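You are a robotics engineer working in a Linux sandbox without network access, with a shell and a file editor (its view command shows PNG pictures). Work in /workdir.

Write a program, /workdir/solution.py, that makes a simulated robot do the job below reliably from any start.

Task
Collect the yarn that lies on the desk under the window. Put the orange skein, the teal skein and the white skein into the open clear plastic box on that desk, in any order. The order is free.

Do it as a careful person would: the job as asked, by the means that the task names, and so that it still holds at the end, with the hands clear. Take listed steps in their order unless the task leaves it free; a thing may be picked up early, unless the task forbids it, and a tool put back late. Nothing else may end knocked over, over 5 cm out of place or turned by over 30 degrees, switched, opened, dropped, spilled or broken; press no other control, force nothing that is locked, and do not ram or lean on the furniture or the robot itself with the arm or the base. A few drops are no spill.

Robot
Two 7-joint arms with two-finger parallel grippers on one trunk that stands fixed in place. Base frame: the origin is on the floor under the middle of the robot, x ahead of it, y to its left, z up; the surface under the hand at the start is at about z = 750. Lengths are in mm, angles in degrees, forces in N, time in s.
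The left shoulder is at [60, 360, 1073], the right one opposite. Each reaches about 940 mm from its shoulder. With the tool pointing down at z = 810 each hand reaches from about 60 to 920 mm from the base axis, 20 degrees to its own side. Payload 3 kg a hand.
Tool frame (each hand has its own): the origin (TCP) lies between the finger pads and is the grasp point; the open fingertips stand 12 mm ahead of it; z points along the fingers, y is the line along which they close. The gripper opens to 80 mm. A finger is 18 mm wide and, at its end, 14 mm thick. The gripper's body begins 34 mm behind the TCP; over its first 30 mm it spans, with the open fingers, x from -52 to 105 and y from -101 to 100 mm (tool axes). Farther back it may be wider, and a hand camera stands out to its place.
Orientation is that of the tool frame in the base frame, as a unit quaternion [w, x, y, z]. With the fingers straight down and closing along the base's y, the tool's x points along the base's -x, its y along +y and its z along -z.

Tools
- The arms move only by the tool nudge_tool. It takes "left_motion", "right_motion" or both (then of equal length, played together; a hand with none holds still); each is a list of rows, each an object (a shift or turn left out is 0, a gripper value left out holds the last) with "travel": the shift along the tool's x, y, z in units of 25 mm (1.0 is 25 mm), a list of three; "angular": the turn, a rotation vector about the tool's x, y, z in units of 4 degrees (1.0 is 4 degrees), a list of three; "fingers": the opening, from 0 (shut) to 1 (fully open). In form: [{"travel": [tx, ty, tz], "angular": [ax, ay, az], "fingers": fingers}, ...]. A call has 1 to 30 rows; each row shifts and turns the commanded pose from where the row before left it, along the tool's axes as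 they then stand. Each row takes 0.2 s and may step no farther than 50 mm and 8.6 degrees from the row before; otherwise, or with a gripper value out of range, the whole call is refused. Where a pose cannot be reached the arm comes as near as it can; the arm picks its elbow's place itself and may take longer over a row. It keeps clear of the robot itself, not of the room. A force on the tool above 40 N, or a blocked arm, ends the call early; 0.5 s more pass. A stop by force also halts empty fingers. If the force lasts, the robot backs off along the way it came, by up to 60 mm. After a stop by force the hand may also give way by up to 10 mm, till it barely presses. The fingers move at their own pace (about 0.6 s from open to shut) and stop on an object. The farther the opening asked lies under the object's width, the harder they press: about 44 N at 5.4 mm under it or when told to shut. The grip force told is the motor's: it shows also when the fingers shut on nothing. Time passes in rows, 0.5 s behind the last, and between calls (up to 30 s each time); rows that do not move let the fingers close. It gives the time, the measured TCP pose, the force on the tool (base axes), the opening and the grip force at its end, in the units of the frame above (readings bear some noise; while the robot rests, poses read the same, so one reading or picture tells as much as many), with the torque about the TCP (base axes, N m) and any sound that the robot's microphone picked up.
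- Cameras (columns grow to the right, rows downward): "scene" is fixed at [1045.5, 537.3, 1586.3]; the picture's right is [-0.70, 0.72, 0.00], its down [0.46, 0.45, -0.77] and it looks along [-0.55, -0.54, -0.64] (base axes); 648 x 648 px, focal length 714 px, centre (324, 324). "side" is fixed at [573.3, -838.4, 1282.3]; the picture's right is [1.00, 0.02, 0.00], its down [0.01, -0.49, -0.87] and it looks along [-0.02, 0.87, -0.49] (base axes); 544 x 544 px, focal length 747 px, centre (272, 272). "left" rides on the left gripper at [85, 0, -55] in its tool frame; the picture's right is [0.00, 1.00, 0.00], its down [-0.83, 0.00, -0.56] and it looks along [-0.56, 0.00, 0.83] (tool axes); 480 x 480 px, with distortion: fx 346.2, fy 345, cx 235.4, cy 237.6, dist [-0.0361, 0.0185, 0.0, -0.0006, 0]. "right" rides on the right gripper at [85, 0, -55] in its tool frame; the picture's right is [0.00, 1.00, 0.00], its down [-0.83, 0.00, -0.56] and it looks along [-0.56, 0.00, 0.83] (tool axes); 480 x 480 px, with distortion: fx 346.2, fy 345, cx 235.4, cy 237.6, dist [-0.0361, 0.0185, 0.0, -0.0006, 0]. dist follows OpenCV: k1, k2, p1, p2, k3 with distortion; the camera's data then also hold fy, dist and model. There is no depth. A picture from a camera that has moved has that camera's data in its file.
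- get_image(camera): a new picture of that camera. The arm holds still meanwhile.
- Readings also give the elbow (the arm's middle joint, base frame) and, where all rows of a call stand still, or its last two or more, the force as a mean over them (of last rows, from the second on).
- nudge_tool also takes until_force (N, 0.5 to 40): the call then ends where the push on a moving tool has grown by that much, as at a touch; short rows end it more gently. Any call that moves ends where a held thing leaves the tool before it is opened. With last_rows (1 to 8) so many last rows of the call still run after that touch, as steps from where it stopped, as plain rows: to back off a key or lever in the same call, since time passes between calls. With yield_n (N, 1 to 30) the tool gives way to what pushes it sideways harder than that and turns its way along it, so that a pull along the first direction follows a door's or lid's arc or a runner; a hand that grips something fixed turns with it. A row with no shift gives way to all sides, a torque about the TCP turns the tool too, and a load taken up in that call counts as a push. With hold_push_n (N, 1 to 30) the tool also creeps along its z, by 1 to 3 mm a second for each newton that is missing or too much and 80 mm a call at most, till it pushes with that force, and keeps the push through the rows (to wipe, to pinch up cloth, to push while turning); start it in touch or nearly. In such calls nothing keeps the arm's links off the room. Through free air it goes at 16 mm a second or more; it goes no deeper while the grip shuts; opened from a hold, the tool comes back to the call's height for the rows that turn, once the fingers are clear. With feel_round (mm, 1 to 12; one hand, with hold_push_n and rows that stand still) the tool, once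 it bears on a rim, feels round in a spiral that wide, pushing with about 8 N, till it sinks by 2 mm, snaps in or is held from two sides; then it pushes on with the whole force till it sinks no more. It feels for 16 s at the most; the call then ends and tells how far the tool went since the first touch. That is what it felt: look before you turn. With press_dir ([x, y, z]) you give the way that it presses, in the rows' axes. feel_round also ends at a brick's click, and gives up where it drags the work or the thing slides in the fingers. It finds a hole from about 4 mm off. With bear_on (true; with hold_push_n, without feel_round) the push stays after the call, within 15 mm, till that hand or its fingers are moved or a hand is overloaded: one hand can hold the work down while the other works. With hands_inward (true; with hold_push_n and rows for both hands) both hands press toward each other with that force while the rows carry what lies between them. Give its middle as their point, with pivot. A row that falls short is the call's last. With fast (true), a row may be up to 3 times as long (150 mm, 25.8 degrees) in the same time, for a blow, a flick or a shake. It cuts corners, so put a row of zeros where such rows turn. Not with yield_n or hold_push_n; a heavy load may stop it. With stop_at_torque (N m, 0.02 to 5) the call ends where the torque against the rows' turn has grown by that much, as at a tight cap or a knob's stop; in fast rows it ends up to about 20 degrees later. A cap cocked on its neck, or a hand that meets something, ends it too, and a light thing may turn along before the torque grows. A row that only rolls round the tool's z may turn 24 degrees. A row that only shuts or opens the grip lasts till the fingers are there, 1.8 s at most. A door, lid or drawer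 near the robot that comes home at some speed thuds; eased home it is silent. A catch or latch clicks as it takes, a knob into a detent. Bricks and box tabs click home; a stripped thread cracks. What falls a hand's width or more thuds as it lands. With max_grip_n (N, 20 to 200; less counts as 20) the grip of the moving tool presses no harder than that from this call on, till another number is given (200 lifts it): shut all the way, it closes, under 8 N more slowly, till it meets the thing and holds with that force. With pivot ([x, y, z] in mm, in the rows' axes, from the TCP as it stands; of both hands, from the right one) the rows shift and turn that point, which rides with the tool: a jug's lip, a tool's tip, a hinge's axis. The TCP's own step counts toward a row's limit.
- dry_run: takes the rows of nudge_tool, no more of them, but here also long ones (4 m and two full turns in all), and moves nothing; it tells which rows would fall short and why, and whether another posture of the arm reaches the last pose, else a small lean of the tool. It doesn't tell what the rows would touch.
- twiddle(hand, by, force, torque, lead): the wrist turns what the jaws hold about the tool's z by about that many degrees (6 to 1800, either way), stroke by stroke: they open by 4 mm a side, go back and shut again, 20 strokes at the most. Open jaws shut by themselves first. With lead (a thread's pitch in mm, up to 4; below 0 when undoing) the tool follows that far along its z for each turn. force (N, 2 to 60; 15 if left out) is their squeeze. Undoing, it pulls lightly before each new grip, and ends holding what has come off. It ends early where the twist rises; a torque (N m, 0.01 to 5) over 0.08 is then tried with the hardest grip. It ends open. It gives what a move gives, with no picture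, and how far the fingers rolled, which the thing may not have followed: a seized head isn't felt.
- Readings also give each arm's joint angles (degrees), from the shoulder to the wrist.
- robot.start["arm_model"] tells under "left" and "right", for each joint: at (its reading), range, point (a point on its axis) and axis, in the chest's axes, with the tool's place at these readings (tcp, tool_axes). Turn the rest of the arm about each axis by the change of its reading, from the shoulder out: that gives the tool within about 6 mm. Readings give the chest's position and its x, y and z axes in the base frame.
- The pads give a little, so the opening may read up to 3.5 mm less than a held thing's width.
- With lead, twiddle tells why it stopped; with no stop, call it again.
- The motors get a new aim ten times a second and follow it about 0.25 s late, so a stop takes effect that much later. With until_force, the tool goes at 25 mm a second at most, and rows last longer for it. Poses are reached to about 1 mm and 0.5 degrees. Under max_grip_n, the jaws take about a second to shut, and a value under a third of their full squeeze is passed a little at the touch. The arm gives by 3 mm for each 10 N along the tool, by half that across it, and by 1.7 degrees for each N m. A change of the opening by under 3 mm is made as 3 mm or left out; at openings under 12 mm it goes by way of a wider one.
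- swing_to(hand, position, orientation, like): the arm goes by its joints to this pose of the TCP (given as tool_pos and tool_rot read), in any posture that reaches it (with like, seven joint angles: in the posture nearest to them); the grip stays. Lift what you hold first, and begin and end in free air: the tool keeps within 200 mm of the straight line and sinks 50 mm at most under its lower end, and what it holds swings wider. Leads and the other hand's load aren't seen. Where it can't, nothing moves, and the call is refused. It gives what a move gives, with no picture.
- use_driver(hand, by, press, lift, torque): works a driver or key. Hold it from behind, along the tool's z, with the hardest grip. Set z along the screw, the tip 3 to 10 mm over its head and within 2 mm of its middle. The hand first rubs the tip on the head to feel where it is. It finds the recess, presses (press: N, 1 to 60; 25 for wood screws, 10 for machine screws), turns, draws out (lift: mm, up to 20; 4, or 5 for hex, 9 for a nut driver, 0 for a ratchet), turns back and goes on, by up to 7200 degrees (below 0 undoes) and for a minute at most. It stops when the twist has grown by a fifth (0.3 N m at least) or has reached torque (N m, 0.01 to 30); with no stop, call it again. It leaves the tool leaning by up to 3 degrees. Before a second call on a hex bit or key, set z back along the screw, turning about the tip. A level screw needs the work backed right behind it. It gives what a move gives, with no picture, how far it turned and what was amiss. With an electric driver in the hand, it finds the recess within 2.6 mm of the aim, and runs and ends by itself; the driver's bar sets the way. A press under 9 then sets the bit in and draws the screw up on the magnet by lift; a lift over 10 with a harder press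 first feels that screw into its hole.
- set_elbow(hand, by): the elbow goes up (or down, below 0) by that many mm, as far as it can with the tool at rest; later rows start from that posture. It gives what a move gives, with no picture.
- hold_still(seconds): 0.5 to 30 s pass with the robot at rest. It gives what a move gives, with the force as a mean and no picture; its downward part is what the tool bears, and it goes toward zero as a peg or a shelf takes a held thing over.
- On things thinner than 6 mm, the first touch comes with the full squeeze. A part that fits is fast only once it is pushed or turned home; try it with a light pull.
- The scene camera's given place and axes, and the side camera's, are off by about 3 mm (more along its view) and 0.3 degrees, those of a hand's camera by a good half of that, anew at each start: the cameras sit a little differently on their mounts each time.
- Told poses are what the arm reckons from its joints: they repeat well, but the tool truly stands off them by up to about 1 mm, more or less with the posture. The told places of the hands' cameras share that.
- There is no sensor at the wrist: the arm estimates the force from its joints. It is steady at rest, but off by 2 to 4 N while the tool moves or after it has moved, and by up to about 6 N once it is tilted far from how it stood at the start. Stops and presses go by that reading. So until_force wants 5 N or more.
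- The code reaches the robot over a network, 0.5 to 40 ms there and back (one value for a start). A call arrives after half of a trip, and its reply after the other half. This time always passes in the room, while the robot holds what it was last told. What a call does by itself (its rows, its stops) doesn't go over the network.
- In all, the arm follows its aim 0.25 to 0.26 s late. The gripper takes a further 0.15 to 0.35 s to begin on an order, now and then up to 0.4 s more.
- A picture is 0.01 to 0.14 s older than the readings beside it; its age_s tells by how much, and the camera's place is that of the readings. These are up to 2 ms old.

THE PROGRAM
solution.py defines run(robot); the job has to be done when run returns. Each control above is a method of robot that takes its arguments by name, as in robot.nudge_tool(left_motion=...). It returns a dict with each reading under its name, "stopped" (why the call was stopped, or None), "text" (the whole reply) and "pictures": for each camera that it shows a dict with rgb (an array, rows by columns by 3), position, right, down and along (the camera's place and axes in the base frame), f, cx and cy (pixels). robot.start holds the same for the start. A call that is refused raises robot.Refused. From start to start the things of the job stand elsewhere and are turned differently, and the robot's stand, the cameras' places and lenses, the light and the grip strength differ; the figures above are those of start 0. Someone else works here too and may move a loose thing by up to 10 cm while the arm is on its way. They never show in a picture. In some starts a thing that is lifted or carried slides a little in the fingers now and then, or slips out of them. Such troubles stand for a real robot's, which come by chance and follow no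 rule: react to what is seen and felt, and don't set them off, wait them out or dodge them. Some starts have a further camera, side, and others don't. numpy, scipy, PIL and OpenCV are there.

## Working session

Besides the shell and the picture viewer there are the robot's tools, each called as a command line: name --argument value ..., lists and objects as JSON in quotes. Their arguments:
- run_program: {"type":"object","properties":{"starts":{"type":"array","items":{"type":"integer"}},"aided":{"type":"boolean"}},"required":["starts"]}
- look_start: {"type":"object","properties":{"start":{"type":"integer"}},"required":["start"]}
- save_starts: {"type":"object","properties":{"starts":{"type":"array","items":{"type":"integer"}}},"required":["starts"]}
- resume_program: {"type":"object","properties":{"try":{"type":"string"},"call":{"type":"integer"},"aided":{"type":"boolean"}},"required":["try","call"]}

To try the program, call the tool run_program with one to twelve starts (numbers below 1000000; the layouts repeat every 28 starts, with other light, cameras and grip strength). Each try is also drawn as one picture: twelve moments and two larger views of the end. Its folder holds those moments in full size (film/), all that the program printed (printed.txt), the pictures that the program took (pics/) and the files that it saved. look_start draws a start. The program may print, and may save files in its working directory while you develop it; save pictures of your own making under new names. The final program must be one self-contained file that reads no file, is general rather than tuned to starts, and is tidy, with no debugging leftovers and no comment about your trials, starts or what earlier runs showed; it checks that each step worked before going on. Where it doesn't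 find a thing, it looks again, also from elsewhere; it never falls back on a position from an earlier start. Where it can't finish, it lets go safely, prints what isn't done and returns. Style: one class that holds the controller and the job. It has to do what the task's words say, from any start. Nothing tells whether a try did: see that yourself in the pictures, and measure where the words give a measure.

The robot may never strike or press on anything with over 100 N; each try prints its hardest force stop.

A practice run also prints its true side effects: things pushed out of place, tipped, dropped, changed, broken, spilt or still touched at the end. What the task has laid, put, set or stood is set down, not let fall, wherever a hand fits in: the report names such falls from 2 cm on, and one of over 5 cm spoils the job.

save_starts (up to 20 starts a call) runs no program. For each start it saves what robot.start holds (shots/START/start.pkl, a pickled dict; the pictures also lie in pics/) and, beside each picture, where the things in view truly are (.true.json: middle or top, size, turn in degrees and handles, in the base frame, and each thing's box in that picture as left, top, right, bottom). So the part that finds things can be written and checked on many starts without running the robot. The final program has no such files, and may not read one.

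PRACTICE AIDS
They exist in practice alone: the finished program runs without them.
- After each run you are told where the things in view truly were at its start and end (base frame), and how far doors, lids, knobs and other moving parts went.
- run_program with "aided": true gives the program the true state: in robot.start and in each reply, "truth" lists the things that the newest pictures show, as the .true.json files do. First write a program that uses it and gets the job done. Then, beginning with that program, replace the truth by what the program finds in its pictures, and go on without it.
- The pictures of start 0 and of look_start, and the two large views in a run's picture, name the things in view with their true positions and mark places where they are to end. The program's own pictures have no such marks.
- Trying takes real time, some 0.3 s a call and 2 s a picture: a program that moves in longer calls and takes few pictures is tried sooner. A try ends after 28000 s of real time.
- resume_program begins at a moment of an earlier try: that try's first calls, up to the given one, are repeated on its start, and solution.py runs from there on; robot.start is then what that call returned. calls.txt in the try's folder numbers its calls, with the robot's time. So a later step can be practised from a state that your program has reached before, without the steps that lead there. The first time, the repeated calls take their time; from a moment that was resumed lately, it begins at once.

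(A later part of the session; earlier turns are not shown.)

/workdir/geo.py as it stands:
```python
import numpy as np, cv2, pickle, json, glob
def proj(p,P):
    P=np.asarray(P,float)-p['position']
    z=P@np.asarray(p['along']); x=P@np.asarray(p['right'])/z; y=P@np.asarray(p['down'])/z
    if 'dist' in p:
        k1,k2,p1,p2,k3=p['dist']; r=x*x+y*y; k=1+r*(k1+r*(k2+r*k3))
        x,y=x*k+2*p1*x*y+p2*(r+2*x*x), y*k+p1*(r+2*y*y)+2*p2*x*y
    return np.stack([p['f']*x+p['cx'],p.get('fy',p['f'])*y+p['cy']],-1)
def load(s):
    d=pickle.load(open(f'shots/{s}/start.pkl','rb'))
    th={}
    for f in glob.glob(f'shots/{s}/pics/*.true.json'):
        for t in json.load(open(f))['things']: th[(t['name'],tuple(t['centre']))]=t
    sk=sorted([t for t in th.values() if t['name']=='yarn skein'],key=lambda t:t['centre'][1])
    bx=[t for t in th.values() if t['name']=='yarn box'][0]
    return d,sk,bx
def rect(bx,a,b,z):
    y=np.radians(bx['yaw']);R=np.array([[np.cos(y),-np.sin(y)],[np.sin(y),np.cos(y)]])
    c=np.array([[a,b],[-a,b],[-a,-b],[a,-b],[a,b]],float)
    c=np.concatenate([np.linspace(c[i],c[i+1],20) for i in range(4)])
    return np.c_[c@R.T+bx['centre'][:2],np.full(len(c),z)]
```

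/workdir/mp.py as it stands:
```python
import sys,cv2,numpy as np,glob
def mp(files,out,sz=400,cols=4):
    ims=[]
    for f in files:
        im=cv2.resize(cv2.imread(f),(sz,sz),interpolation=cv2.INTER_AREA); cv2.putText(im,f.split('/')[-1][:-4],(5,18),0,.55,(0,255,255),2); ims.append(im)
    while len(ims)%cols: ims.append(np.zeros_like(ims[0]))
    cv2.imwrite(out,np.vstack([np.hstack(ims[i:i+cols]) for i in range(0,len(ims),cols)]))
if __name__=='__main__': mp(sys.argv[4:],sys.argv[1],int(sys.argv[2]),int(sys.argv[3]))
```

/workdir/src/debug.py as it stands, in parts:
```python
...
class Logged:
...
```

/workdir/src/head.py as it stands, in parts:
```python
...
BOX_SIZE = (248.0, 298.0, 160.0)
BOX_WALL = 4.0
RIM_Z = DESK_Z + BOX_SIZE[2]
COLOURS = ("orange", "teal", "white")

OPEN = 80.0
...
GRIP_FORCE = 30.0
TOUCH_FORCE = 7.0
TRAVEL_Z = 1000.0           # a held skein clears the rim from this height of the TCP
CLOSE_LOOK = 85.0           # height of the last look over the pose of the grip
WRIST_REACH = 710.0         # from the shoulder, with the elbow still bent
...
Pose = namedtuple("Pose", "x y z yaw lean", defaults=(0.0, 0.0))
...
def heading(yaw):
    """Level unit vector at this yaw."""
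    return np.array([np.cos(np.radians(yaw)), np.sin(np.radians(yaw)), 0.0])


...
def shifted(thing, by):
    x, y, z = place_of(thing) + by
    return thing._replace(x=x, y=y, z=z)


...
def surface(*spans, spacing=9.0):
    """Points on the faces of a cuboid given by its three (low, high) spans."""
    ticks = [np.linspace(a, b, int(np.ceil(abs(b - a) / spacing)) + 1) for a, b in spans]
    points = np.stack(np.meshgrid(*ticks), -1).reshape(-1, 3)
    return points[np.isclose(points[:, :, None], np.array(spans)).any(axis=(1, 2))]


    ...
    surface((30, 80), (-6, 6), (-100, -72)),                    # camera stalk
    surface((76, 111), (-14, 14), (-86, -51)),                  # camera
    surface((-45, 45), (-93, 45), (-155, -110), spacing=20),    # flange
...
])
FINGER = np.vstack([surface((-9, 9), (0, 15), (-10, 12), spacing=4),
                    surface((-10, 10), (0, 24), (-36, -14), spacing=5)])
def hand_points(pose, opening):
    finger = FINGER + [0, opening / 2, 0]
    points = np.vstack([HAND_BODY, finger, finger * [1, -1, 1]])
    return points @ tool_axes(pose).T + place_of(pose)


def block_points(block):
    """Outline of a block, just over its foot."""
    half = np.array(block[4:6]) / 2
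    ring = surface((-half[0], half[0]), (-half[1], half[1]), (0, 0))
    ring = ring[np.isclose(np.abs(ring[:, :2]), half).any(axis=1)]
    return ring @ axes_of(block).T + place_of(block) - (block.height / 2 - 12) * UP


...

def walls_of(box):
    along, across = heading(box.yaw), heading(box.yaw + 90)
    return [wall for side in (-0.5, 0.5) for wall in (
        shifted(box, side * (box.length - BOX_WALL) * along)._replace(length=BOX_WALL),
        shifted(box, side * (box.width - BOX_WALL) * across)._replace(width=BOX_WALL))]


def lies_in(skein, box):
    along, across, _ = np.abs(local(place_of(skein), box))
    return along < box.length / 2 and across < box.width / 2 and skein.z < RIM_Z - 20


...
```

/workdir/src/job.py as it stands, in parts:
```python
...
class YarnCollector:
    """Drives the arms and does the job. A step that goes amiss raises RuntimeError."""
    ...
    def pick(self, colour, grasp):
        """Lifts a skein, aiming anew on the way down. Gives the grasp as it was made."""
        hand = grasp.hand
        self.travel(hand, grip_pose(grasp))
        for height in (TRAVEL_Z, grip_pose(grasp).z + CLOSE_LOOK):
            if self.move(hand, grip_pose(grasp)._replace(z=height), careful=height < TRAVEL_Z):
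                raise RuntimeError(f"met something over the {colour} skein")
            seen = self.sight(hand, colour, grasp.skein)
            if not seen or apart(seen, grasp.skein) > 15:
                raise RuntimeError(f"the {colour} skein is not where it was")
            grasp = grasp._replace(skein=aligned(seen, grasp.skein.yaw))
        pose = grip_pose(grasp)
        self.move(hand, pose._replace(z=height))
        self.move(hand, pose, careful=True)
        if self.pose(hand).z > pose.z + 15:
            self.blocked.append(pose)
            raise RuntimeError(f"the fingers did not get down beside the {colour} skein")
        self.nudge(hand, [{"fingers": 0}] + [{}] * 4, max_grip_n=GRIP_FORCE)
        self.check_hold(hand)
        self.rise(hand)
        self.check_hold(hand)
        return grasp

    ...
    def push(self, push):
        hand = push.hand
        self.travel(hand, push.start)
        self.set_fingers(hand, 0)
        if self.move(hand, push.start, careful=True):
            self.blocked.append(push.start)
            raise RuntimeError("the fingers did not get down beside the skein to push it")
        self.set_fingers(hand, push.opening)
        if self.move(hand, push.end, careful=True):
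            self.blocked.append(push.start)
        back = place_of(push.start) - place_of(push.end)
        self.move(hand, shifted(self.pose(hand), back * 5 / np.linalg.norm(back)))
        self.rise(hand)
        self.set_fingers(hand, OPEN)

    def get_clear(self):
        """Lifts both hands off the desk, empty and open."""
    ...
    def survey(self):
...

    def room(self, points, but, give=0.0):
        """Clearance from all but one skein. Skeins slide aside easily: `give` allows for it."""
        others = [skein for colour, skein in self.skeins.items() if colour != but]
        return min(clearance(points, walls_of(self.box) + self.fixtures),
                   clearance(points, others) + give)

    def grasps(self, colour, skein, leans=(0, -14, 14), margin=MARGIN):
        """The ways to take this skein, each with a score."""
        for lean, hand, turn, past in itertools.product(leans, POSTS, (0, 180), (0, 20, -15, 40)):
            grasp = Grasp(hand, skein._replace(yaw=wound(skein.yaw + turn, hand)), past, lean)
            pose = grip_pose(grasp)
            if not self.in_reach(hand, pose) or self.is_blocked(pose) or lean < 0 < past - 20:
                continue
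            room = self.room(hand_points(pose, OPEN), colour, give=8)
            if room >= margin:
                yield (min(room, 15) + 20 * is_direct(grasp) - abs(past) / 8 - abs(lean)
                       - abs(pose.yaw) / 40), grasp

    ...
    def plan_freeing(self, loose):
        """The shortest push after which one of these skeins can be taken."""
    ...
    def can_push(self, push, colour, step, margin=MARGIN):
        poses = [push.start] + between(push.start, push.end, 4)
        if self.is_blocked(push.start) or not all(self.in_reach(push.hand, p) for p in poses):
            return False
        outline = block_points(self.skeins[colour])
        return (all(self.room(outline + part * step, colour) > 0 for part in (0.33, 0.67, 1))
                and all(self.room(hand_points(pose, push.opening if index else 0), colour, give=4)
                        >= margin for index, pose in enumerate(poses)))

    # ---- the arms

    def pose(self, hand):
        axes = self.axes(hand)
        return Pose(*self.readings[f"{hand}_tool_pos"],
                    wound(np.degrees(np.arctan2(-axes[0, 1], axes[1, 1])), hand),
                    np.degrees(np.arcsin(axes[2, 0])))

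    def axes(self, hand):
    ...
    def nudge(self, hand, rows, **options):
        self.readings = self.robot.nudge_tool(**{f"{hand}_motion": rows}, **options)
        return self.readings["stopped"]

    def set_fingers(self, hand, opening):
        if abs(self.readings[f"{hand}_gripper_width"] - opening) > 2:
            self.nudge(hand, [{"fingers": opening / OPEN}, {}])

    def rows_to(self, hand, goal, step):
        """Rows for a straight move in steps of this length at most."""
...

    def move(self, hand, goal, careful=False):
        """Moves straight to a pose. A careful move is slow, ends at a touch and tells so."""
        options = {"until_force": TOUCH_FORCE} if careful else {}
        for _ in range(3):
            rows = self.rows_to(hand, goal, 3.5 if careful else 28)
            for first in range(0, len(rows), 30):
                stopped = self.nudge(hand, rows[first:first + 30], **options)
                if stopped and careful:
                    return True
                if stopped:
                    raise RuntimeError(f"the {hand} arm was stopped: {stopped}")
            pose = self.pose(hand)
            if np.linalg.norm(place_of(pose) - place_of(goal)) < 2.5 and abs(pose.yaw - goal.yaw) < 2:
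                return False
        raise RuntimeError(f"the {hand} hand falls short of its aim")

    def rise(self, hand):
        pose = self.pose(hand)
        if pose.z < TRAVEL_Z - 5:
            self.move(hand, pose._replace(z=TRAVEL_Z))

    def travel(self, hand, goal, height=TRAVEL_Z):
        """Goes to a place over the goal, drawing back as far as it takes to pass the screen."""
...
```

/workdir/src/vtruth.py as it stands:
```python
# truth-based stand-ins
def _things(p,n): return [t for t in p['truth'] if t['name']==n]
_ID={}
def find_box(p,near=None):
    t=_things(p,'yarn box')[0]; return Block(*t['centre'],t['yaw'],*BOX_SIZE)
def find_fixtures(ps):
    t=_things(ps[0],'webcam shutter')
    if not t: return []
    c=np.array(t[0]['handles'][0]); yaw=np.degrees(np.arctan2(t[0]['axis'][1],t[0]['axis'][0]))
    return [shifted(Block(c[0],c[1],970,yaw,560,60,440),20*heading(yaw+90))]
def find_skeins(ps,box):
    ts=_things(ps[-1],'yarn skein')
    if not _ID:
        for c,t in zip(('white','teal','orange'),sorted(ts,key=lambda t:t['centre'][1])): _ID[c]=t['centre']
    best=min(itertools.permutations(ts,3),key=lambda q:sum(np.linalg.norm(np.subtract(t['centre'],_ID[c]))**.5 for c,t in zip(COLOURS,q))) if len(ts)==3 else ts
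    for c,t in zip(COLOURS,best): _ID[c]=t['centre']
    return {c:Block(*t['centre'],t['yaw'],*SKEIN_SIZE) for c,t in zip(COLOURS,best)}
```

run_program --starts '[12,20,0]' --aided true

```text
start 12: the program ran to its end; ended at 276 s after 137 calls; force stops 0; side effects: none; picture: runs/011_start12/film.png
truly, at the start (base frame, mm): yarn skein middle [648.0, -223.0, 787.0], turned -177.0 degrees; yarn box middle [670.0, 340.0, 830.0], turned 0.0 degrees; yarn skein middle [594.0, 128.0, 787.0], turned 5.0 degrees; yarn skein middle [721.0, -30.0, 787.0], turned -64.0 degrees; webcam shutter middle [913.0, 127.0, 1173.0], slid to 0.0 (shut 0.0, open 22.0)
truly, at the end (base frame, mm): yarn skein middle [685.0, 234.0, 791.0], turned 179.0 degrees; yarn box middle [670.0, 340.0, 830.0], turned 0.0 degrees; yarn skein middle [594.0, 128.0, 787.0], turned 5.0 degrees; yarn skein middle [685.0, 445.0, 791.0], turned -1.0 degrees; webcam shutter middle [913.0, 127.0, 1173.0], slid to 0.0 (shut 0.0, open 22.0); sale computer middle [964.0, 116.0, 967.0], turned -103.0 degrees; calculator plus key middle [842.0, 318.0, 764.0], slid to -0.0 (shut 0.0, open 2.0); calculator equals key middle [850.0, 342.0, 764.0], slid to -0.0 (shut 0.0, open 2.0); calculator minus key middle [863.0, 310.0, 764.0], slid to -0.0 (shut 0.0, open 2.0); calculator zero key middle [859.0, 365.0, 764.0], slid to -0.0 (shut 0.0, open 2.0); calculator three key middle [872.0, 334.0, 764.0], slid to -0.0 (shut 0.0, open 2.0); calculator clear key middle [867.0, 389.0, 764.0], slid to -0.0 (shut 0.0, open 2.0); calculator two key middle [880.0, 357.0, 764.0], slid to -0.0 (shut 0.0, open 2.0); calculator times key middle [885.0, 302.0, 764.0], slid to -0.0 (shut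 0.0, open 2.0); calculator six key middle [893.0, 326.0, 764.0], slid to -0.0 (shut 0.0, open 2.0); calculator one key middle [889.0, 381.0, 764.0], slid to -0.0 (shut 0.0, open 2.0)
truly, parts that move: webcam shutter slides from 0 (shut) to 22 (open) mm: 0 at the start, 0 to 0 on the way, 0 at the end; sale computer power button slides from 0 (shut) to 2 (open) mm: -0 at the start, -0 to -0 on the way, -0 at the end; calculator plus key slides from 0 (shut) to 2 (open) mm: -0 at the start, -0 to -0 on the way, -0 at the end; calculator minus key slides from 0 (shut) to 2 (open) mm: -0 at the start, -0 to -0 on the way, -0 at the end; calculator times key slides from 0 (shut) to 2 (open) mm: -0 at the start, -0 to -0 on the way, -0 at the end; calculator slash key slides from 0 (shut) to 2 (open) mm: -0 at the start, -0 to -0 on the way, -0 at the end; calculator equals key slides from 0 (shut) to 2 (open) mm: -0 at the start, -0 to -0 on the way, -0 at the end; calculator three key slides from 0 (shut) to 2 (open) mm: -0 at the start, -0 to -0 on the way, -0 at the end
Starting over: the fingers did not get down beside the skein to push it
Starting over: the fingers did not get down beside the skein to push it
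Not in the box: orange

start 20: the program ran to its end; ended at 355 s after 168 calls; force stops 0; side effects: none; picture: runs/011_start20/film.png
truly, at the start (base frame, mm): yarn skein middle [700.0, -250.0, 787.0], turned 0.0 degrees; yarn box middle [670.0, 290.0, 830.0], turned 0.0 degrees; yarn skein middle [660.0, -13.0, 787.0], turned 0.0 degrees; yarn skein middle [707.0, -161.0, 787.0], turned 180.0 degrees; webcam shutter middle [913.0, 78.0, 1173.0], slid to 0.0 (shut 0.0, open 22.0); sale computer middle [964.0, 66.0, 967.0], turned -103.0 degrees
truly, at the end (base frame, mm): yarn skein middle [684.0, 290.0, 791.0], turned 0.0 degrees; yarn box middle [670.0, 290.0, 830.0], turned 0.0 degrees; yarn skein middle [686.0, 396.0, 791.0], turned 0.0 degrees; yarn skein middle [670.0, 184.0, 791.0], turned 0.0 degrees; webcam shutter middle [913.0, 78.0, 1173.0], slid to 0.0 (shut 0.0, open 22.0); sale computer middle [964.0, 66.0, 967.0], turned -103.0 degrees; calculator plus key middle [841.0, 268.0, 764.0], slid to -0.0 (shut 0.0, open 2.0); calculator equals key middle [850.0, 292.0, 764.0], slid to -0.0 (shut 0.0, open 2.0); calculator minus key middle [863.0, 260.0, 764.0], slid to -0.0 (shut 0.0, open 2.0); calculator zero key middle [859.0, 315.0, 764.0], slid to -0.0 (shut 0.0, open 2.0); calculator three key middle [872.0, 284.0, 764.0], slid to -0.0 (shut 0.0, open 2.0); calculator clear key middle [867.0, 339.0, 764.0], slid to -0.0 (shut 0.0, open 2.0); calculator two key middle [880.0, 307.0, 764.0], slid to -0.0 (shut 0.0, open 2.0); calculator times key middle [885.0, 252.0, 764.0], slid to -0.0 (shut 0.0, open 2.0); calculator six key middle [893.0, 276.0, 764.0], slid to -0.0 (shut 0.0, open 2.0); calculator one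 key middle [889.0, 331.0, 764.0], slid to -0.0 (shut 0.0, open 2.0)
truly, parts that move: webcam shutter slides from 0 (shut) to 22 (open) mm: 0 at the start, 0 to 0 on the way, 0 at the end; sale computer power button slides from 0 (shut) to 2 (open) mm: -0 at the start, -0 to -0 on the way, -0 at the end; calculator plus key slides from 0 (shut) to 2 (open) mm: -0 at the start, -0 to -0 on the way, -0 at the end; calculator minus key slides from 0 (shut) to 2 (open) mm: -0 at the start, -0 to -0 on the way, -0 at the end; calculator times key slides from 0 (shut) to 2 (open) mm: -0 at the start, -0 to -0 on the way, -0 at the end; calculator slash key slides from 0 (shut) to 2 (open) mm: -0 at the start, -0 to -0 on the way, -0 at the end; calculator equals key slides from 0 (shut) to 2 (open) mm: -0 at the start, -0 to -0 on the way, -0 at the end; calculator three key slides from 0 (shut) to 2 (open) mm: -0 at the start, -0 to -0 on the way, -0 at the end
Starting over: the fingers did not get down beside the skein to push it
All yarn is in the box.

start 0: the program ran to its end; ended at 347 s after 162 calls; force stops 0; side effects: none; picture: runs/011_start0/film.png
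truly, at the start (base frame, mm): yarn skein middle [643.0, -322.0, 787.0], turned -180.0 degrees; yarn box middle [634.0, 250.0, 830.0], turned -176.0 degrees; yarn skein middle [755.0, -29.0, 787.0], turned -85.0 degrees; yarn skein middle [594.0, -169.0, 787.0], turned 68.0 degrees; webcam shutter middle [913.0, 28.0, 1173.0], slid to 0.0 (shut 0.0, open 22.0)
truly, at the end (base frame, mm): yarn skein middle [657.0, 147.0, 791.0], turned -176.0 degrees; yarn box middle [634.0, 250.0, 830.0], turned -176.0 degrees; yarn skein middle [649.0, 251.0, 791.0], turned -176.0 degrees; yarn skein middle [641.0, 357.0, 791.0], turned -176.0 degrees; webcam shutter middle [913.0, 28.0, 1173.0], slid to 0.0 (shut 0.0, open 22.0); calculator plus key middle [841.0, 218.0, 764.0], slid to -0.0 (shut 0.0, open 2.0); sale computer middle [964.0, 16.0, 967.0], turned -103.0 degrees; calculator equals key middle [850.0, 242.0, 764.0], slid to -0.0 (shut 0.0, open 2.0); calculator zero key middle [859.0, 265.0, 764.0], slid to -0.0 (shut 0.0, open 2.0); calculator minus key middle [863.0, 210.0, 764.0], slid to -0.0 (shut 0.0, open 2.0); calculator three key middle [872.0, 234.0, 764.0], slid to -0.0 (shut 0.0, open 2.0); calculator clear key middle [867.0, 289.0, 764.0], slid to -0.0 (shut 0.0, open 2.0)
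truly, parts that move: webcam shutter slides from 0 (shut) to 22 (open) mm: 0 at the start, 0 to 0 on the way, 0 at the end; sale computer power button slides from 0 (shut) to 2 (open) mm: -0 at the start, -0 to -0 on the way, -0 at the end; calculator plus key slides from 0 (shut) to 2 (open) mm: -0 at the start, -0 to -0 on the way, -0 at the end; calculator equals key slides from 0 (shut) to 2 (open) mm: -0 at the start, -0 to -0 on the way, -0 at the end; calculator zero key slides from 0 (shut) to 2 (open) mm: -0 at the start, -0 to -0 on the way, -0 at the end; calculator clear key slides from 0 (shut) to 2 (open) mm: -0 at the start, -0 to -0 on the way, -0 at the end; calculator minus key slides from 0 (shut) to 2 (open) mm: -0 at the start, -0 to -0 on the way, -0 at the end; calculator three key slides from 0 (shut) to 2 (open) mm: -0 at the start, -0 to -0 on the way, -0 at the end
All yarn is in the box.
```

```bash
cd /workdir && grep -n -A14 ">> push ([a-z(]*.*35.0" runs/011_start12/log.txt | cut -c1-230 | head -40; echo; grep -A26 ">> push ([a-z(]*.*35.0" runs/011_start20/log.txt | cut -c1-230 | grep -v travel | head -50
```

```text
(no output)
```

```bash
cd /workdir && grep -A12 ">> push.*35" runs/011_start12/log.txt | cut -c1-200 | grep -v travel | head -24; echo; grep -A24 ">> push.*,35" runs/011_start20/log.txt | cut -c1-200 | grep -v "travel\|pic\|survey" | head -40
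```

```text
>> push ((left,(590.0,173.6,830.5,-85.0,35),(594.6,120.8,830.5,-85.0,35),0))
110 t=227.9 g/push/set_fingers left [590, 174, 1000] F=[-2, -1, -3] w=0.0/16.1 
111 t=233.8 g/push/move left [591, 172, 917] F=[-2, -2, -1] w=0.0/16.5 stopped in row 26 (left hand): the force on the tool changed by as much as was asked; the commanded pose now l
112 t=234.9 get_clear/rise/move left [591, 173, 1000] F=[-2, 0, -3] w=0.0/16.4 
113 t=236.6 get_clear/set_fingers left [590, 173, 1000] F=[-2, 0, -2] w=79.4/0.1 
116 pic left g/survey/look cpu=2.6
118 pic right g/survey/look cpu=2.6
>> survey box B(670.0,340.0,830,0.0) {orange:B(594.0,128.0,787,5.0), teal:B(685.0,445.0,791,-1.0), white:B(685.0,234.0,791,179.0)} fix ()
>> push ((left,(575.1,172.3,830.5,-85.0,35),(579.7,119.5,830.5,-85.0,35),0))
120 t=247.4 g/push/set_fingers left [575, 173, 999] F=[-3, -1, -3] w=0.0/16.5 
121 t=253.2 g/push/move left [576, 172, 917] F=[-3, 0, -2] w=0.0/16.5 stopped in row 27 (left hand): the force on the tool changed by as much as was asked; the commanded pose now l
122 t=254.3 get_clear/rise/move left [575, 173, 1000] F=[-2, 0, -2] w=0.0/16.2 
123 t=256.1 get_clear/set_fingers left [575, 173, 1000] F=[-2, 0, -2] w=80.1/0.0 
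126 pic left g/survey/look cpu=2.8
128 pic right g/survey/look cpu=2.8
>> survey box B(670.0,340.0,830,0.0) {orange:B(594.0,128.0,787,5.0), teal:B(685.0,445.0,791,-1.0), white:B(685.0,234.0,791,179.0)} fix ()
131 pic left EXTRA/look cpu=3.0

>> push ((right,(707.0,-206.8,830.5,90.0,35),(707.0,-173.8,830.5,90.0,35),0))
48 t=96.9 g/push/set_fingers right [707, -207, 1000] F=[0, -1, 2] w=0.0/22.9 
49 t=103.4 g/push/move right [707, -206, 897] F=[0, -2, 1] w=0.0/22.5 
50 t=107.7 g/push/move right [707, -204, 833] F=[-1, -2, 8] w=0.0/23.0 
51 t=109.7 g/push/move right [707, -206, 831] F=[0, 0, 5] w=0.0/23.1 stopped in row 2 (right hand): the force on the tool changed by as much as was asked; the commanded pose now l
      T [('box', [670, 290, 830], 0, 0), ('ske', [686, 396, 791], 0, 0), ('ske', [700, -251, 786], 0, 1), ('ske', [707, -161, 787], 180, 0)]
52 t=112.3 get_clear/rise/move right [708, -206, 999] F=[0, -2, 1] w=0.0/22.6 
      T [('box', [670, 290, 830], 0, 0), ('ske', [686, 396, 791], 0, 0), ('ske', [700, -251, 787], 0, 0), ('ske', [707, -161, 787], 180, 0)]
53 t=113.9 get_clear/set_fingers right [708, -206, 1000] F=[0, -2, 2] w=79.9/0.0 
>> push ((right,(692.0,-206.8,830.5,90.0,35),(692.0,-173.8,830.5,90.0,35),0))
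60 t=125.0 g/push/set_fingers right [691, -206, 999] F=[-1, -1, 2] w=0.0/22.0 
61 t=131.5 g/push/move right [691, -205, 895] F=[-1, -2, 3] w=0.0/21.7 
62 t=136.6 g/push/move right [691, -204, 831] F=[-1, -2, 6] w=0.0/21.4 
63 t=137.3 g/push/move right [692, -206, 830] F=[0, 0, 4] w=0.0/21.8 
      T [('box', [670, 290, 830], 0, 0), ('ske', [686, 396, 791], 0, 0), ('ske', [701, -253, 786], 0, 1), ('ske', [707, -161, 787], 180, 0)]
64 t=139.8 g/push/move right [692, -174, 830] F=[1, -3, 4] w=0.0/22.7 
      T [('box', [670, 290, 830], 0, 0), ('ske', [686, 396, 791], 0, 0), ('ske', [701, -252, 787], 0, 0), ('ske', [708, -134, 787], 178, 1)]
65 t=141.3 g/push/move right [692, -179, 831] F=[0, -2, 3] w=0.0/22.6 
      T [('box', [670, 290, 830], 0, 0), ('ske', [686, 396, 791], 0, 0), ('ske', [701, -252, 787], 0, 0), ('ske', [708, -135, 787], 178, 0)]
66 t=143.2 g/push/rise/move right [692, -180, 1000] F=[0, -1, 1] w=0.0/21.8 
67 t=144.7 g/push/set_fingers right [692, -180, 1000] F=[0, -2, 2] w=79.6/0.2 
>> shift (teal,(left,B(708.0,-135.0,787,-182.0),40,0))
>> sight B(708.0,-135.0,787,178.0)
```

```bash
cd /workdir && python - <<'E'
j=open('src/job.py').read()
j=j.replace('''        self.travel(hand, push.start)
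        self.set_fingers(hand, 0)''','''        self.travel(hand, shifted(push.start, 0.7 * push.start.lean * heading(push.start.yaw)))
        self.set_fingers(hand, 0)''')
open('src/job.py','w').write(j)
E
cat > src/exp.py <<'E'
def run(robot):
    L=Logged(robot); J=YarnCollector(L); J.survey(); b=J.box
    J.travel('left',Pose(760,170,1000,0)); J.set_fingers('left',0)
    for gap in (8,6,4,2,0):
        p=Pose(760,b.y-149-14-gap,930,0); J.move('left',p)
        s=J.move('left',p._replace(z=914),careful=True); print('outside gap',gap,s,np.round(J.pose('left')[:3],1)); J.move('left',p)
    for gap in (8,6,4,2,0):
        p=Pose(720,b.y-145+14+gap,930,0); J.move('left',p)
        s=J.move('left',p._replace(z=914),careful=True); print('inside gap',gap,s,np.round(J.pose('left')[:3],1)); J.move('left',p)
    J.get_clear()
    J.skeins.pop('teal')
    J.push(J.plan_freeing(['orange']))
E
cat src/head.py src/vtruth.py src/job.py src/debug.py src/exp.py > solution.py; sed -i "s/    J.skeins.pop('teal')/    J.skeins.pop('teal'); J.grasps=lambda c,s,**k: [1] if s.y<100 and abs(s.x-594)<10 else []/" solution.py
```

```text
(no output)
```

run_program --starts '[12]' --aided true

```text
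start 12: the program ran to its end; ended at 66 s after 48 calls; force stops 1, the hardest at 40 N; side effects: none; picture: runs/012_start12/film.png
truly, at the start (base frame, mm): yarn skein middle [648.0, -223.0, 787.0], turned -177.0 degrees; yarn box middle [670.0, 340.0, 830.0], turned 0.0 degrees; yarn skein middle [594.0, 128.0, 787.0], turned 5.0 degrees; yarn skein middle [721.0, -30.0, 787.0], turned -64.0 degrees; webcam shutter middle [913.0, 127.0, 1173.0], slid to 0.0 (shut 0.0, open 22.0)
truly, at the end (base frame, mm): yarn skein middle [648.0, -223.0, 787.0], turned -177.0 degrees; yarn box middle [670.0, 341.0, 830.0], turned 0.0 degrees; yarn skein middle [597.0, 107.0, 787.0], turned 6.0 degrees; yarn skein middle [721.0, -30.0, 787.0], turned -64.0 degrees; sale computer middle [964.0, 116.0, 967.0], turned -103.0 degrees; webcam shutter middle [913.0, 127.0, 1173.0], slid to 0.0 (shut 0.0, open 22.0); calculator plus key middle [842.0, 318.0, 764.0], slid to -0.0 (shut 0.0, open 2.0); calculator minus key middle [863.0, 310.0, 764.0], slid to -0.0 (shut 0.0, open 2.0); calculator equals key middle [850.0, 342.0, 764.0], slid to -0.0 (shut 0.0, open 2.0); calculator times key middle [885.0, 302.0, 764.0], slid to -0.0 (shut 0.0, open 2.0); calculator three key middle [872.0, 334.0, 764.0], slid to -0.0 (shut 0.0, open 2.0); sale computer power button middle [875.0, -89.0, 839.0], slid to -0.0 (shut 0.0, open 2.0); calculator zero key middle [859.0, 365.0, 764.0], slid to -0.0 (shut 0.0, open 2.0); calculator slash key middle [906.0, 294.0, 764.0], slid to -0.0 (shut 0.0, open 2.0); calculator six key middle [893.0, 326.0, 764.0], slid to -0.0 (shut 0.0, open 2.0); calculator two key middle [880.0, 357.0, 764.0], slid to -0.0 (shut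 0.0, open 2.0)
truly, parts that move: webcam shutter slides from 0 (shut) to 22 (open) mm: 0 at the start, 0 to 0 on the way, 0 at the end; calculator plus key slides from 0 (shut) to 2 (open) mm: -0 at the start, -0 to -0 on the way, -0 at the end; calculator minus key slides from 0 (shut) to 2 (open) mm: -0 at the start, -0 to -0 on the way, -0 at the end; calculator times key slides from 0 (shut) to 2 (open) mm: -0 at the start, -0 to -0 on the way, -0 at the end; calculator slash key slides from 0 (shut) to 2 (open) mm: -0 at the start, -0 to -0 on the way, -0 at the end; calculator equals key slides from 0 (shut) to 2 (open) mm: -0 at the start, -0 to -0 on the way, -0 at the end; calculator three key slides from 0 (shut) to 2 (open) mm: -0 at the start, -0 to -0 on the way, -0 at the end; calculator six key slides from 0 (shut) to 2 (open) mm: -0 at the start, -0 to -0 on the way, -0 at the end
outside gap 8 True [760.2 168.6 922.2]
outside gap 6 True [760.2 171.  921.4]
outside gap 4 True [759.8 172.8 921.4]
outside gap 2 True [760.  175.1 921.3]
outside gap 0 True [759.4 176.6 921.5]
inside gap 8 False [719.9 217.1 913.9]
inside gap 6 False [720.  215.  913.7]
inside gap 4 False [720.6 212.7 913.9]
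inside gap 2 True [720.5 210.3 921.4]
inside gap 0 True [720.3 208.6 921.4]
```

```bash
cd /workdir && tail -14 runs/012_start12/log.txt | cut -c1-200
```

```text
36 t=38.8 move left [720, 209, 931] F=[-1, 0, -1] w=0.0/0.0 
37 t=40.5 move left [720, 209, 921] F=[-1, 1, 0] w=0.0/0.0 stopped in row 5 (left hand): the force on the tool changed by as much as was asked; the commanded pose now li
38 t=41.2 move left [719, 209, 929] F=[-2, 0, 0] w=0.0/0.1 
39 t=42.3 get_clear/rise/move left [720, 210, 1000] F=[0, 1, -2] w=0.0/0.1 
40 t=43.9 get_clear/set_fingers left [720, 210, 1001] F=[0, 1, -1] w=80.1/0.0 
41 t=47.2 push/travel/move left [592, 148, 1000] F=[-3, 0, -3] w=80.1/0.0 
42 t=48.9 push/set_fingers left [592, 148, 1000] F=[-3, 0, -3] w=0.0/16.4 
43 t=55.5 push/move left [591, 162, 896] F=[-2, 1, -2] w=0.0/16.6 
44 t=59.8 push/move left [590, 172, 830] F=[-4, 0, -2] w=0.0/16.3 
45 t=61.9 push/move left [592, 150, 831] F=[-3, 0, -2] w=0.0/16.4 stopped in row 8 (left hand): the force on the tool changed by as much as was asked; the commanded pose now li
      T [('box', [670, 341, 830], 0, 0), ('ske', [597, 107, 787], 6, 0), ('ske', [648, -223, 787], -177, 0), ('ske', [721, -30, 787], -64, 0)]
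46 t=62.7 push/move left [592, 155, 831] F=[-3, 0, -2] w=0.0/16.7 
47 t=64.6 push/rise/move left [591, 155, 1000] F=[-3, 0, -3] w=0.0/16.4 
48 t=66.3 push/set_fingers left [591, 155, 1000] F=[-2, 0, -3] w=80.1/0.0 
```

```bash
cd /workdir && cat > src/exp.py <<'E'
def run(robot):
    L=Logged(robot); J=YarnCollector(L); J.survey(); b=J.box
    J.travel('left',Pose(745,150,1000,0)); J.set_fingers('left',0)
    out=[]
    for gap in (18,16,14,12,10):
        p=Pose(745,b.y-149-14-gap,927,0); J.move('left',p)
        s=J.move('left',p._replace(z=916),careful=True); out.append((round(b.y-149-14-J.pose('left').y,1),s)); J.move('left',p)
    print('lip',[(float(a),b) for a,b in out]); out=[]
    J.rise('left')
    for y in (160,154,148,142,136,128,120):
        p=Pose(745,y,848,-90,35); J.travel('left',p) if y==160 else None
        J.move('left',p,careful=y==160)
        s=J.move('left',p._replace(z=822),careful=True); out.append((y,s,J.pose('left').z)); J.move('left',p)
    print('lean35',out); out=[]
    J.rise('left')
    for d in (60,70,80,90,100,110,120):
        p=Pose(745,189-d,885,-90,0); J.travel('left',p) if d==60 else None
        J.move('left',p,careful=d==60)
        s=J.move('left',p._replace(z=840),careful=True); out.append((d,s,J.pose('left').z)); J.move('left',p)
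    print('upright',out)
    J.get_clear()
E
cat src/head.py src/vtruth.py src/job.py src/debug.py src/exp.py > solution.py
```

```text
(no output)
```

run_program --starts '[12]' --aided true

```text
start 12: the program ran to its end; ended at 111 s after 74 calls; force stops 0; side effects: none; picture: runs/013_start12/film.png
truly, at the start (base frame, mm): yarn skein middle [648.0, -223.0, 787.0], turned -177.0 degrees; yarn box middle [670.0, 340.0, 830.0], turned 0.0 degrees; yarn skein middle [594.0, 128.0, 787.0], turned 5.0 degrees; yarn skein middle [721.0, -30.0, 787.0], turned -64.0 degrees; webcam shutter middle [913.0, 127.0, 1173.0], slid to 0.0 (shut 0.0, open 22.0)
truly, at the end (base frame, mm): yarn skein middle [648.0, -223.0, 787.0], turned -177.0 degrees; yarn box middle [670.0, 341.0, 830.0], turned 0.0 degrees; yarn skein middle [594.0, 128.0, 787.0], turned 5.0 degrees; yarn skein middle [721.0, -30.0, 787.0], turned -64.0 degrees; sale computer middle [964.0, 116.0, 967.0], turned -103.0 degrees; webcam shutter middle [913.0, 127.0, 1173.0], slid to 0.0 (shut 0.0, open 22.0); sale computer power button middle [875.0, -89.0, 839.0], slid to -0.0 (shut 0.0, open 2.0); calculator plus key middle [842.0, 318.0, 764.0], slid to -0.0 (shut 0.0, open 2.0); calculator minus key middle [863.0, 310.0, 764.0], slid to -0.0 (shut 0.0, open 2.0); calculator times key middle [885.0, 302.0, 764.0], slid to -0.0 (shut 0.0, open 2.0); calculator slash key middle [906.0, 294.0, 764.0], slid to -0.0 (shut 0.0, open 2.0); calculator equals key middle [850.0, 342.0, 764.0], slid to -0.0 (shut 0.0, open 2.0); calculator three key middle [872.0, 334.0, 764.0], slid to -0.0 (shut 0.0, open 2.0); calculator six key middle [893.0, 326.0, 764.0], slid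 to -0.0 (shut 0.0, open 2.0); calculator nine key middle [915.0, 318.0, 764.0], slid to -0.0 (shut 0.0, open 2.0); calculator middle [905.0, 335.0, 772.0], turned -110.0 degrees
truly, parts that move: webcam shutter slides from 0 (shut) to 22 (open) mm: 0 at the start, 0 to 0 on the way, 0 at the end; calculator plus key slides from 0 (shut) to 2 (open) mm: -0 at the start, -0 to -0 on the way, -0 at the end; calculator minus key slides from 0 (shut) to 2 (open) mm: -0 at the start, -0 to -0 on the way, -0 at the end; calculator times key slides from 0 (shut) to 2 (open) mm: -0 at the start, -0 to -0 on the way, -0 at the end; sale computer power button slides from 0 (shut) to 2 (open) mm: -0 at the start, -0 to -0 on the way, -0 at the end; calculator slash key slides from 0 (shut) to 2 (open) mm: -0 at the start, -0 to -0 on the way, -0 at the end; calculator equals key slides from 0 (shut) to 2 (open) mm: -0 at the start, -0 to -0 on the way, -0 at the end; calculator three key slides from 0 (shut) to 2 (open) mm: -0 at the start, -0 to -0 on the way, -0 at the end
lip [(18.0, False), (15.6, False), (13.5, False), (12.4, False), (10.2, False)]
lean35 [(160, False, 821.7), (154, False, 822.3), (148, False, 821.1), (142, False, 822.2), (136, False, 822.7), (128, False, 822.6), (120, False, 820.8)]
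upright [(60, False, 839.8), (70, True, 846.5), (80, True, 853.7), (90, True, 859.5), (100, True, 854.8), (110, False, 841.9), (120, False, 839.8)]
```

```bash
cd /workdir && cat > src/exp.py <<'E'
def run(robot):
    L=Logged(robot); J=YarnCollector.__new__(YarnCollector); J.robot=L; J.readings=robot.start
    p=J.pose('left')
    for i in range(1,8):
        g=shifted(p,9*i*heading(-85))
        J.nudge('left',J.rows_to('left',g,3.2),until_force=25)
    J.rise('left')
E
cat src/head.py src/vtruth.py src/job.py src/debug.py src/exp.py > solution.py
```

```text
(no output)
```

resume_program --try "012_start12" --call 44 --aided true

```text
start 12: the program ran to its end; ended at 70 s after 8 calls; force stops 1, the hardest at 40 N; side effects: none; picture: runs/014_start12/film.png
truly, at the start (base frame, mm): yarn skein middle [648.0, -223.0, 787.0], turned -177.0 degrees; yarn box middle [670.0, 340.0, 830.0], turned 0.0 degrees; yarn skein middle [594.0, 128.0, 787.0], turned 5.0 degrees; yarn skein middle [721.0, -30.0, 787.0], turned -64.0 degrees; webcam shutter middle [913.0, 127.0, 1173.0], slid to 0.0 (shut 0.0, open 22.0)
truly, at the end (base frame, mm): yarn skein middle [648.0, -223.0, 787.0], turned -177.0 degrees; yarn box middle [670.0, 341.0, 830.0], turned 0.0 degrees; yarn skein middle [601.0, 71.0, 787.0], turned 5.0 degrees; yarn skein middle [721.0, -30.0, 787.0], turned -64.0 degrees; sale computer middle [964.0, 116.0, 967.0], turned -103.0 degrees; webcam shutter middle [913.0, 127.0, 1173.0], slid to 0.0 (shut 0.0, open 22.0); sale computer power button middle [875.0, -89.0, 839.0], slid to -0.0 (shut 0.0, open 2.0); calculator plus key middle [842.0, 318.0, 764.0], slid to -0.0 (shut 0.0, open 2.0); calculator minus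 key middle [863.0, 310.0, 764.0], slid to -0.0 (shut 0.0, open 2.0); calculator equals key middle [850.0, 342.0, 764.0], slid to -0.0 (shut 0.0, open 2.0); calculator times key middle [885.0, 302.0, 764.0], slid to -0.0 (shut 0.0, open 2.0); calculator three key middle [872.0, 334.0, 764.0], slid to -0.0 (shut 0.0, open 2.0); calculator slash key middle [906.0, 294.0, 764.0], slid to -0.0 (shut 0.0, open 2.0); calculator zero key middle [859.0, 365.0, 764.0], slid to -0.0 (shut 0.0, open 2.0); calculator six key middle [893.0, 326.0, 764.0], slid to -0.0 (shut 0.0, open 2.0); calculator two key middle [880.0, 357.0, 764.0], slid to -0.0 (shut 0.0, open 2.0)
truly, parts that move: webcam shutter slides from 0 (shut) to 22 (open) mm: 0 at the start, 0 to 0 on the way, 0 at the end; calculator plus key slides from 0 (shut) to 2 (open) mm: -0 at the start, -0 to -0 on the way, -0 at the end; calculator minus key slides from 0 (shut) to 2 (open) mm: -0 at the start, -0 to -0 on the way, -0 at the end; calculator times key slides from 0 (shut) to 2 (open) mm: -0 at the start, -0 to -0 on the way, -0 at the end; calculator slash key slides from 0 (shut) to 2 (open) mm: -0 at the start, -0 to -0 on the way, -0 at the end; calculator equals key slides from 0 (shut) to 2 (open) mm: -0 at the start, -0 to -0 on the way, -0 at the end; calculator three key slides from 0 (shut) to 2 (open) mm: -0 at the start, -0 to -0 on the way, -0 at the end; calculator six key slides from 0 (shut) to 2 (open) mm: -0 at the start, -0 to -0 on the way, -0 at the end
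```

```bash
cd /workdir && cat runs/014*/log.txt | cut -c1-110
```

```text
1 t=61.1  left [591, 162, 830] F=[-3, 1, 0] w=0.0/16.6 
      T [('box', [670, 341, 830], 0, 0), ('ske', [595, 120, 787], 5, 1), ('ske', [648, -223, 787], -177, 0), (
2 t=62.4  left [591, 154, 830] F=[-3, 1, -2] w=0.0/16.9 
      T [('box', [670, 341, 830], 0, 0), ('ske', [596, 114, 787], 5, 1), ('ske', [648, -223, 787], -177, 0), (
3 t=63.7  left [592, 145, 831] F=[-3, 3, 0] w=0.0/16.8 
      T [('box', [670, 341, 830], 0, 0), ('ske', [597, 105, 787], 5, 1), ('ske', [648, -223, 787], -177, 0), (
4 t=64.8  left [593, 134, 831] F=[-2, 0, 4] w=0.0/16.3 
      T [('box', [670, 341, 830], 0, 0), ('ske', [598, 96, 786], 6, 1), ('ske', [648, -223, 787], -177, 0), ('
5 t=65.9  left [593, 127, 830] F=[-2, 2, 3] w=0.0/16.6 
      T [('box', [670, 341, 830], 0, 0), ('ske', [599, 89, 786], 5, 2), ('ske', [648, -223, 787], -177, 0), ('
6 t=67.1  left [595, 117, 830] F=[-2, 1, 1] w=0.0/16.2 
      T [('box', [670, 341, 830], 0, 0), ('ske', [600, 78, 786], 5, 2), ('ske', [648, -223, 787], -177, 0), ('
7 t=68.2  left [595, 109, 830] F=[-3, 1, -2] w=0.0/17.0 
      T [('box', [670, 341, 830], 0, 0), ('ske', [601, 71, 786], 5, 2), ('ske', [648, -223, 787], -177, 0), ('
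8 t=70.1 rise/move left [596, 109, 999] F=[-3, -2, -4] w=0.0/16.2 
      T [('box', [670, 341, 830], 0, 0), ('ske', [601, 71, 787], 5, 0), ('ske', [648, -223, 787], -177, 0), ('
```

```bash
cd /workdir && python - <<'E'
h=open('src/head.py').read()
a=h.index('def walls_of(box):'); b=h.index('def lies_in(')
h=h[:a]+'''def walls_of(box, lip):
    """The four walls, taken to be as thick all the way down as with this lip on the rim."""
    box = box._replace(length=box.length + 2 * lip, width=box.width + 2 * lip)
    along, across, thick = heading(box.yaw), heading(box.yaw + 90), BOX_WALL + lip
    return [wall for side in (-0.5, 0.5) for wall in (
        shifted(box, side * (box.length - thick) * along)._replace(length=thick),
        shifted(box, side * (box.width - thick) * across)._replace(width=thick))]


'''+h[b:]
h=h.replace('BOX_WALL = 4.0\n','BOX_WALL = 4.0\nRIM_LIP = 8.0               # by which the rim stands out from the walls\n')
h=h.replace('TOUCH_FORCE = 7.0\n','TOUCH_FORCE = 7.0\nPUSH_FORCE = 18.0\n')
h=h.replace('surface((-9, 9), (0, 15), (-10, 12), spacing=4)','surface((-9, 9), (0, 16), (-10, 12), spacing=4)')
h=h.replace('surface((76, 111), (-14, 14), (-86, -51)),  ','surface((76, 109), (-14, 14), (-86, -51)),  ')
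open('src/head.py','w').write(h)
j=open('src/job.py').read()
j=j.replace('def room(self, points, but, give=0.0):','def room(self, points, but, give=0.0, lip=RIM_LIP):').replace('walls_of(self.box) +','walls_of(self.box, lip) +')
j=j.replace('''            room = self.room(hand_points(pose, OPEN), colour, give=8)''','''            room = self.room(hand_points(pose, OPEN), colour, give=8)''')
a=j.index('        outline = block_points(self.skeins[colour])\n        return (all'); b=j.index('    # ---- the arms')
j=j[:a]+'''        outline = block_points(self.skeins[colour])
        if any(self.room(outline + part * step, colour, lip=0) < 0 for part in (0.33, 0.67, 1)):
            return False
        lip = 0 if push.start.lean else RIM_LIP     # leaning fingers slant in under the rim
        return all(self.room(hand_points(pose, push.opening if index else 0), colour, 4, lip)
                   >= margin for index, pose in enumerate(poses))

'''+j[b:]
j=j.replace('careful=height < TRAVEL_Z)','TOUCH_FORCE)').replace('push.end, careful=True','push.end, PUSH_FORCE').replace('careful=True','TOUCH_FORCE')
j=j.replace('''    def move(self, hand, goal, careful=False):
        """Moves straight to a pose. A careful move is slow, ends at a touch and tells so."""
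        options = {"until_force": TOUCH_FORCE} if careful else {}''','''    def move(self, hand, goal, until_force=None):
        """Moves straight to a pose. With a force it goes slowly, and tells if that ended it."""
        options = {"until_force": until_force} if until_force else {}''').replace('3.5 if careful else','3.5 if until_force else').replace('stopped and careful','stopped and until_force')
open('src/job.py','w').write(j)
E
OMP_NUM_THREADS=1 python mock.py | grep "PUSH\|Not\|STACK"
python mp.py v/a.png 400 4 $(for s in 20 0 12; do ls runs/011_start$s/pics/*left.png | tail -4; done)
```

```text
2 None Lt . Rw Lw . PUSH(l,lean35,33) Lo 2s  
3 None Rt Lt . Rw Lw . PUSH(r,lean35,33) Lo/p-15 4s  
5 None Lt/p20/flip . Rw Lw . PUSH(r,lean0,33) Lo 2s  
11 None Lt . Rw Lw . PUSH(l,lean35,33) Lo 1s  
12 None Lt . Rw Lw . PUSH(l,lean35,73) Lo 2s  
18 None Lt . Rw Lw . PUSH(r,lean0,33) Lo 2s  
20 None Lo . PUSH(r,lean35,33) Lt/p40/flip . Rw Lw 2s  
```

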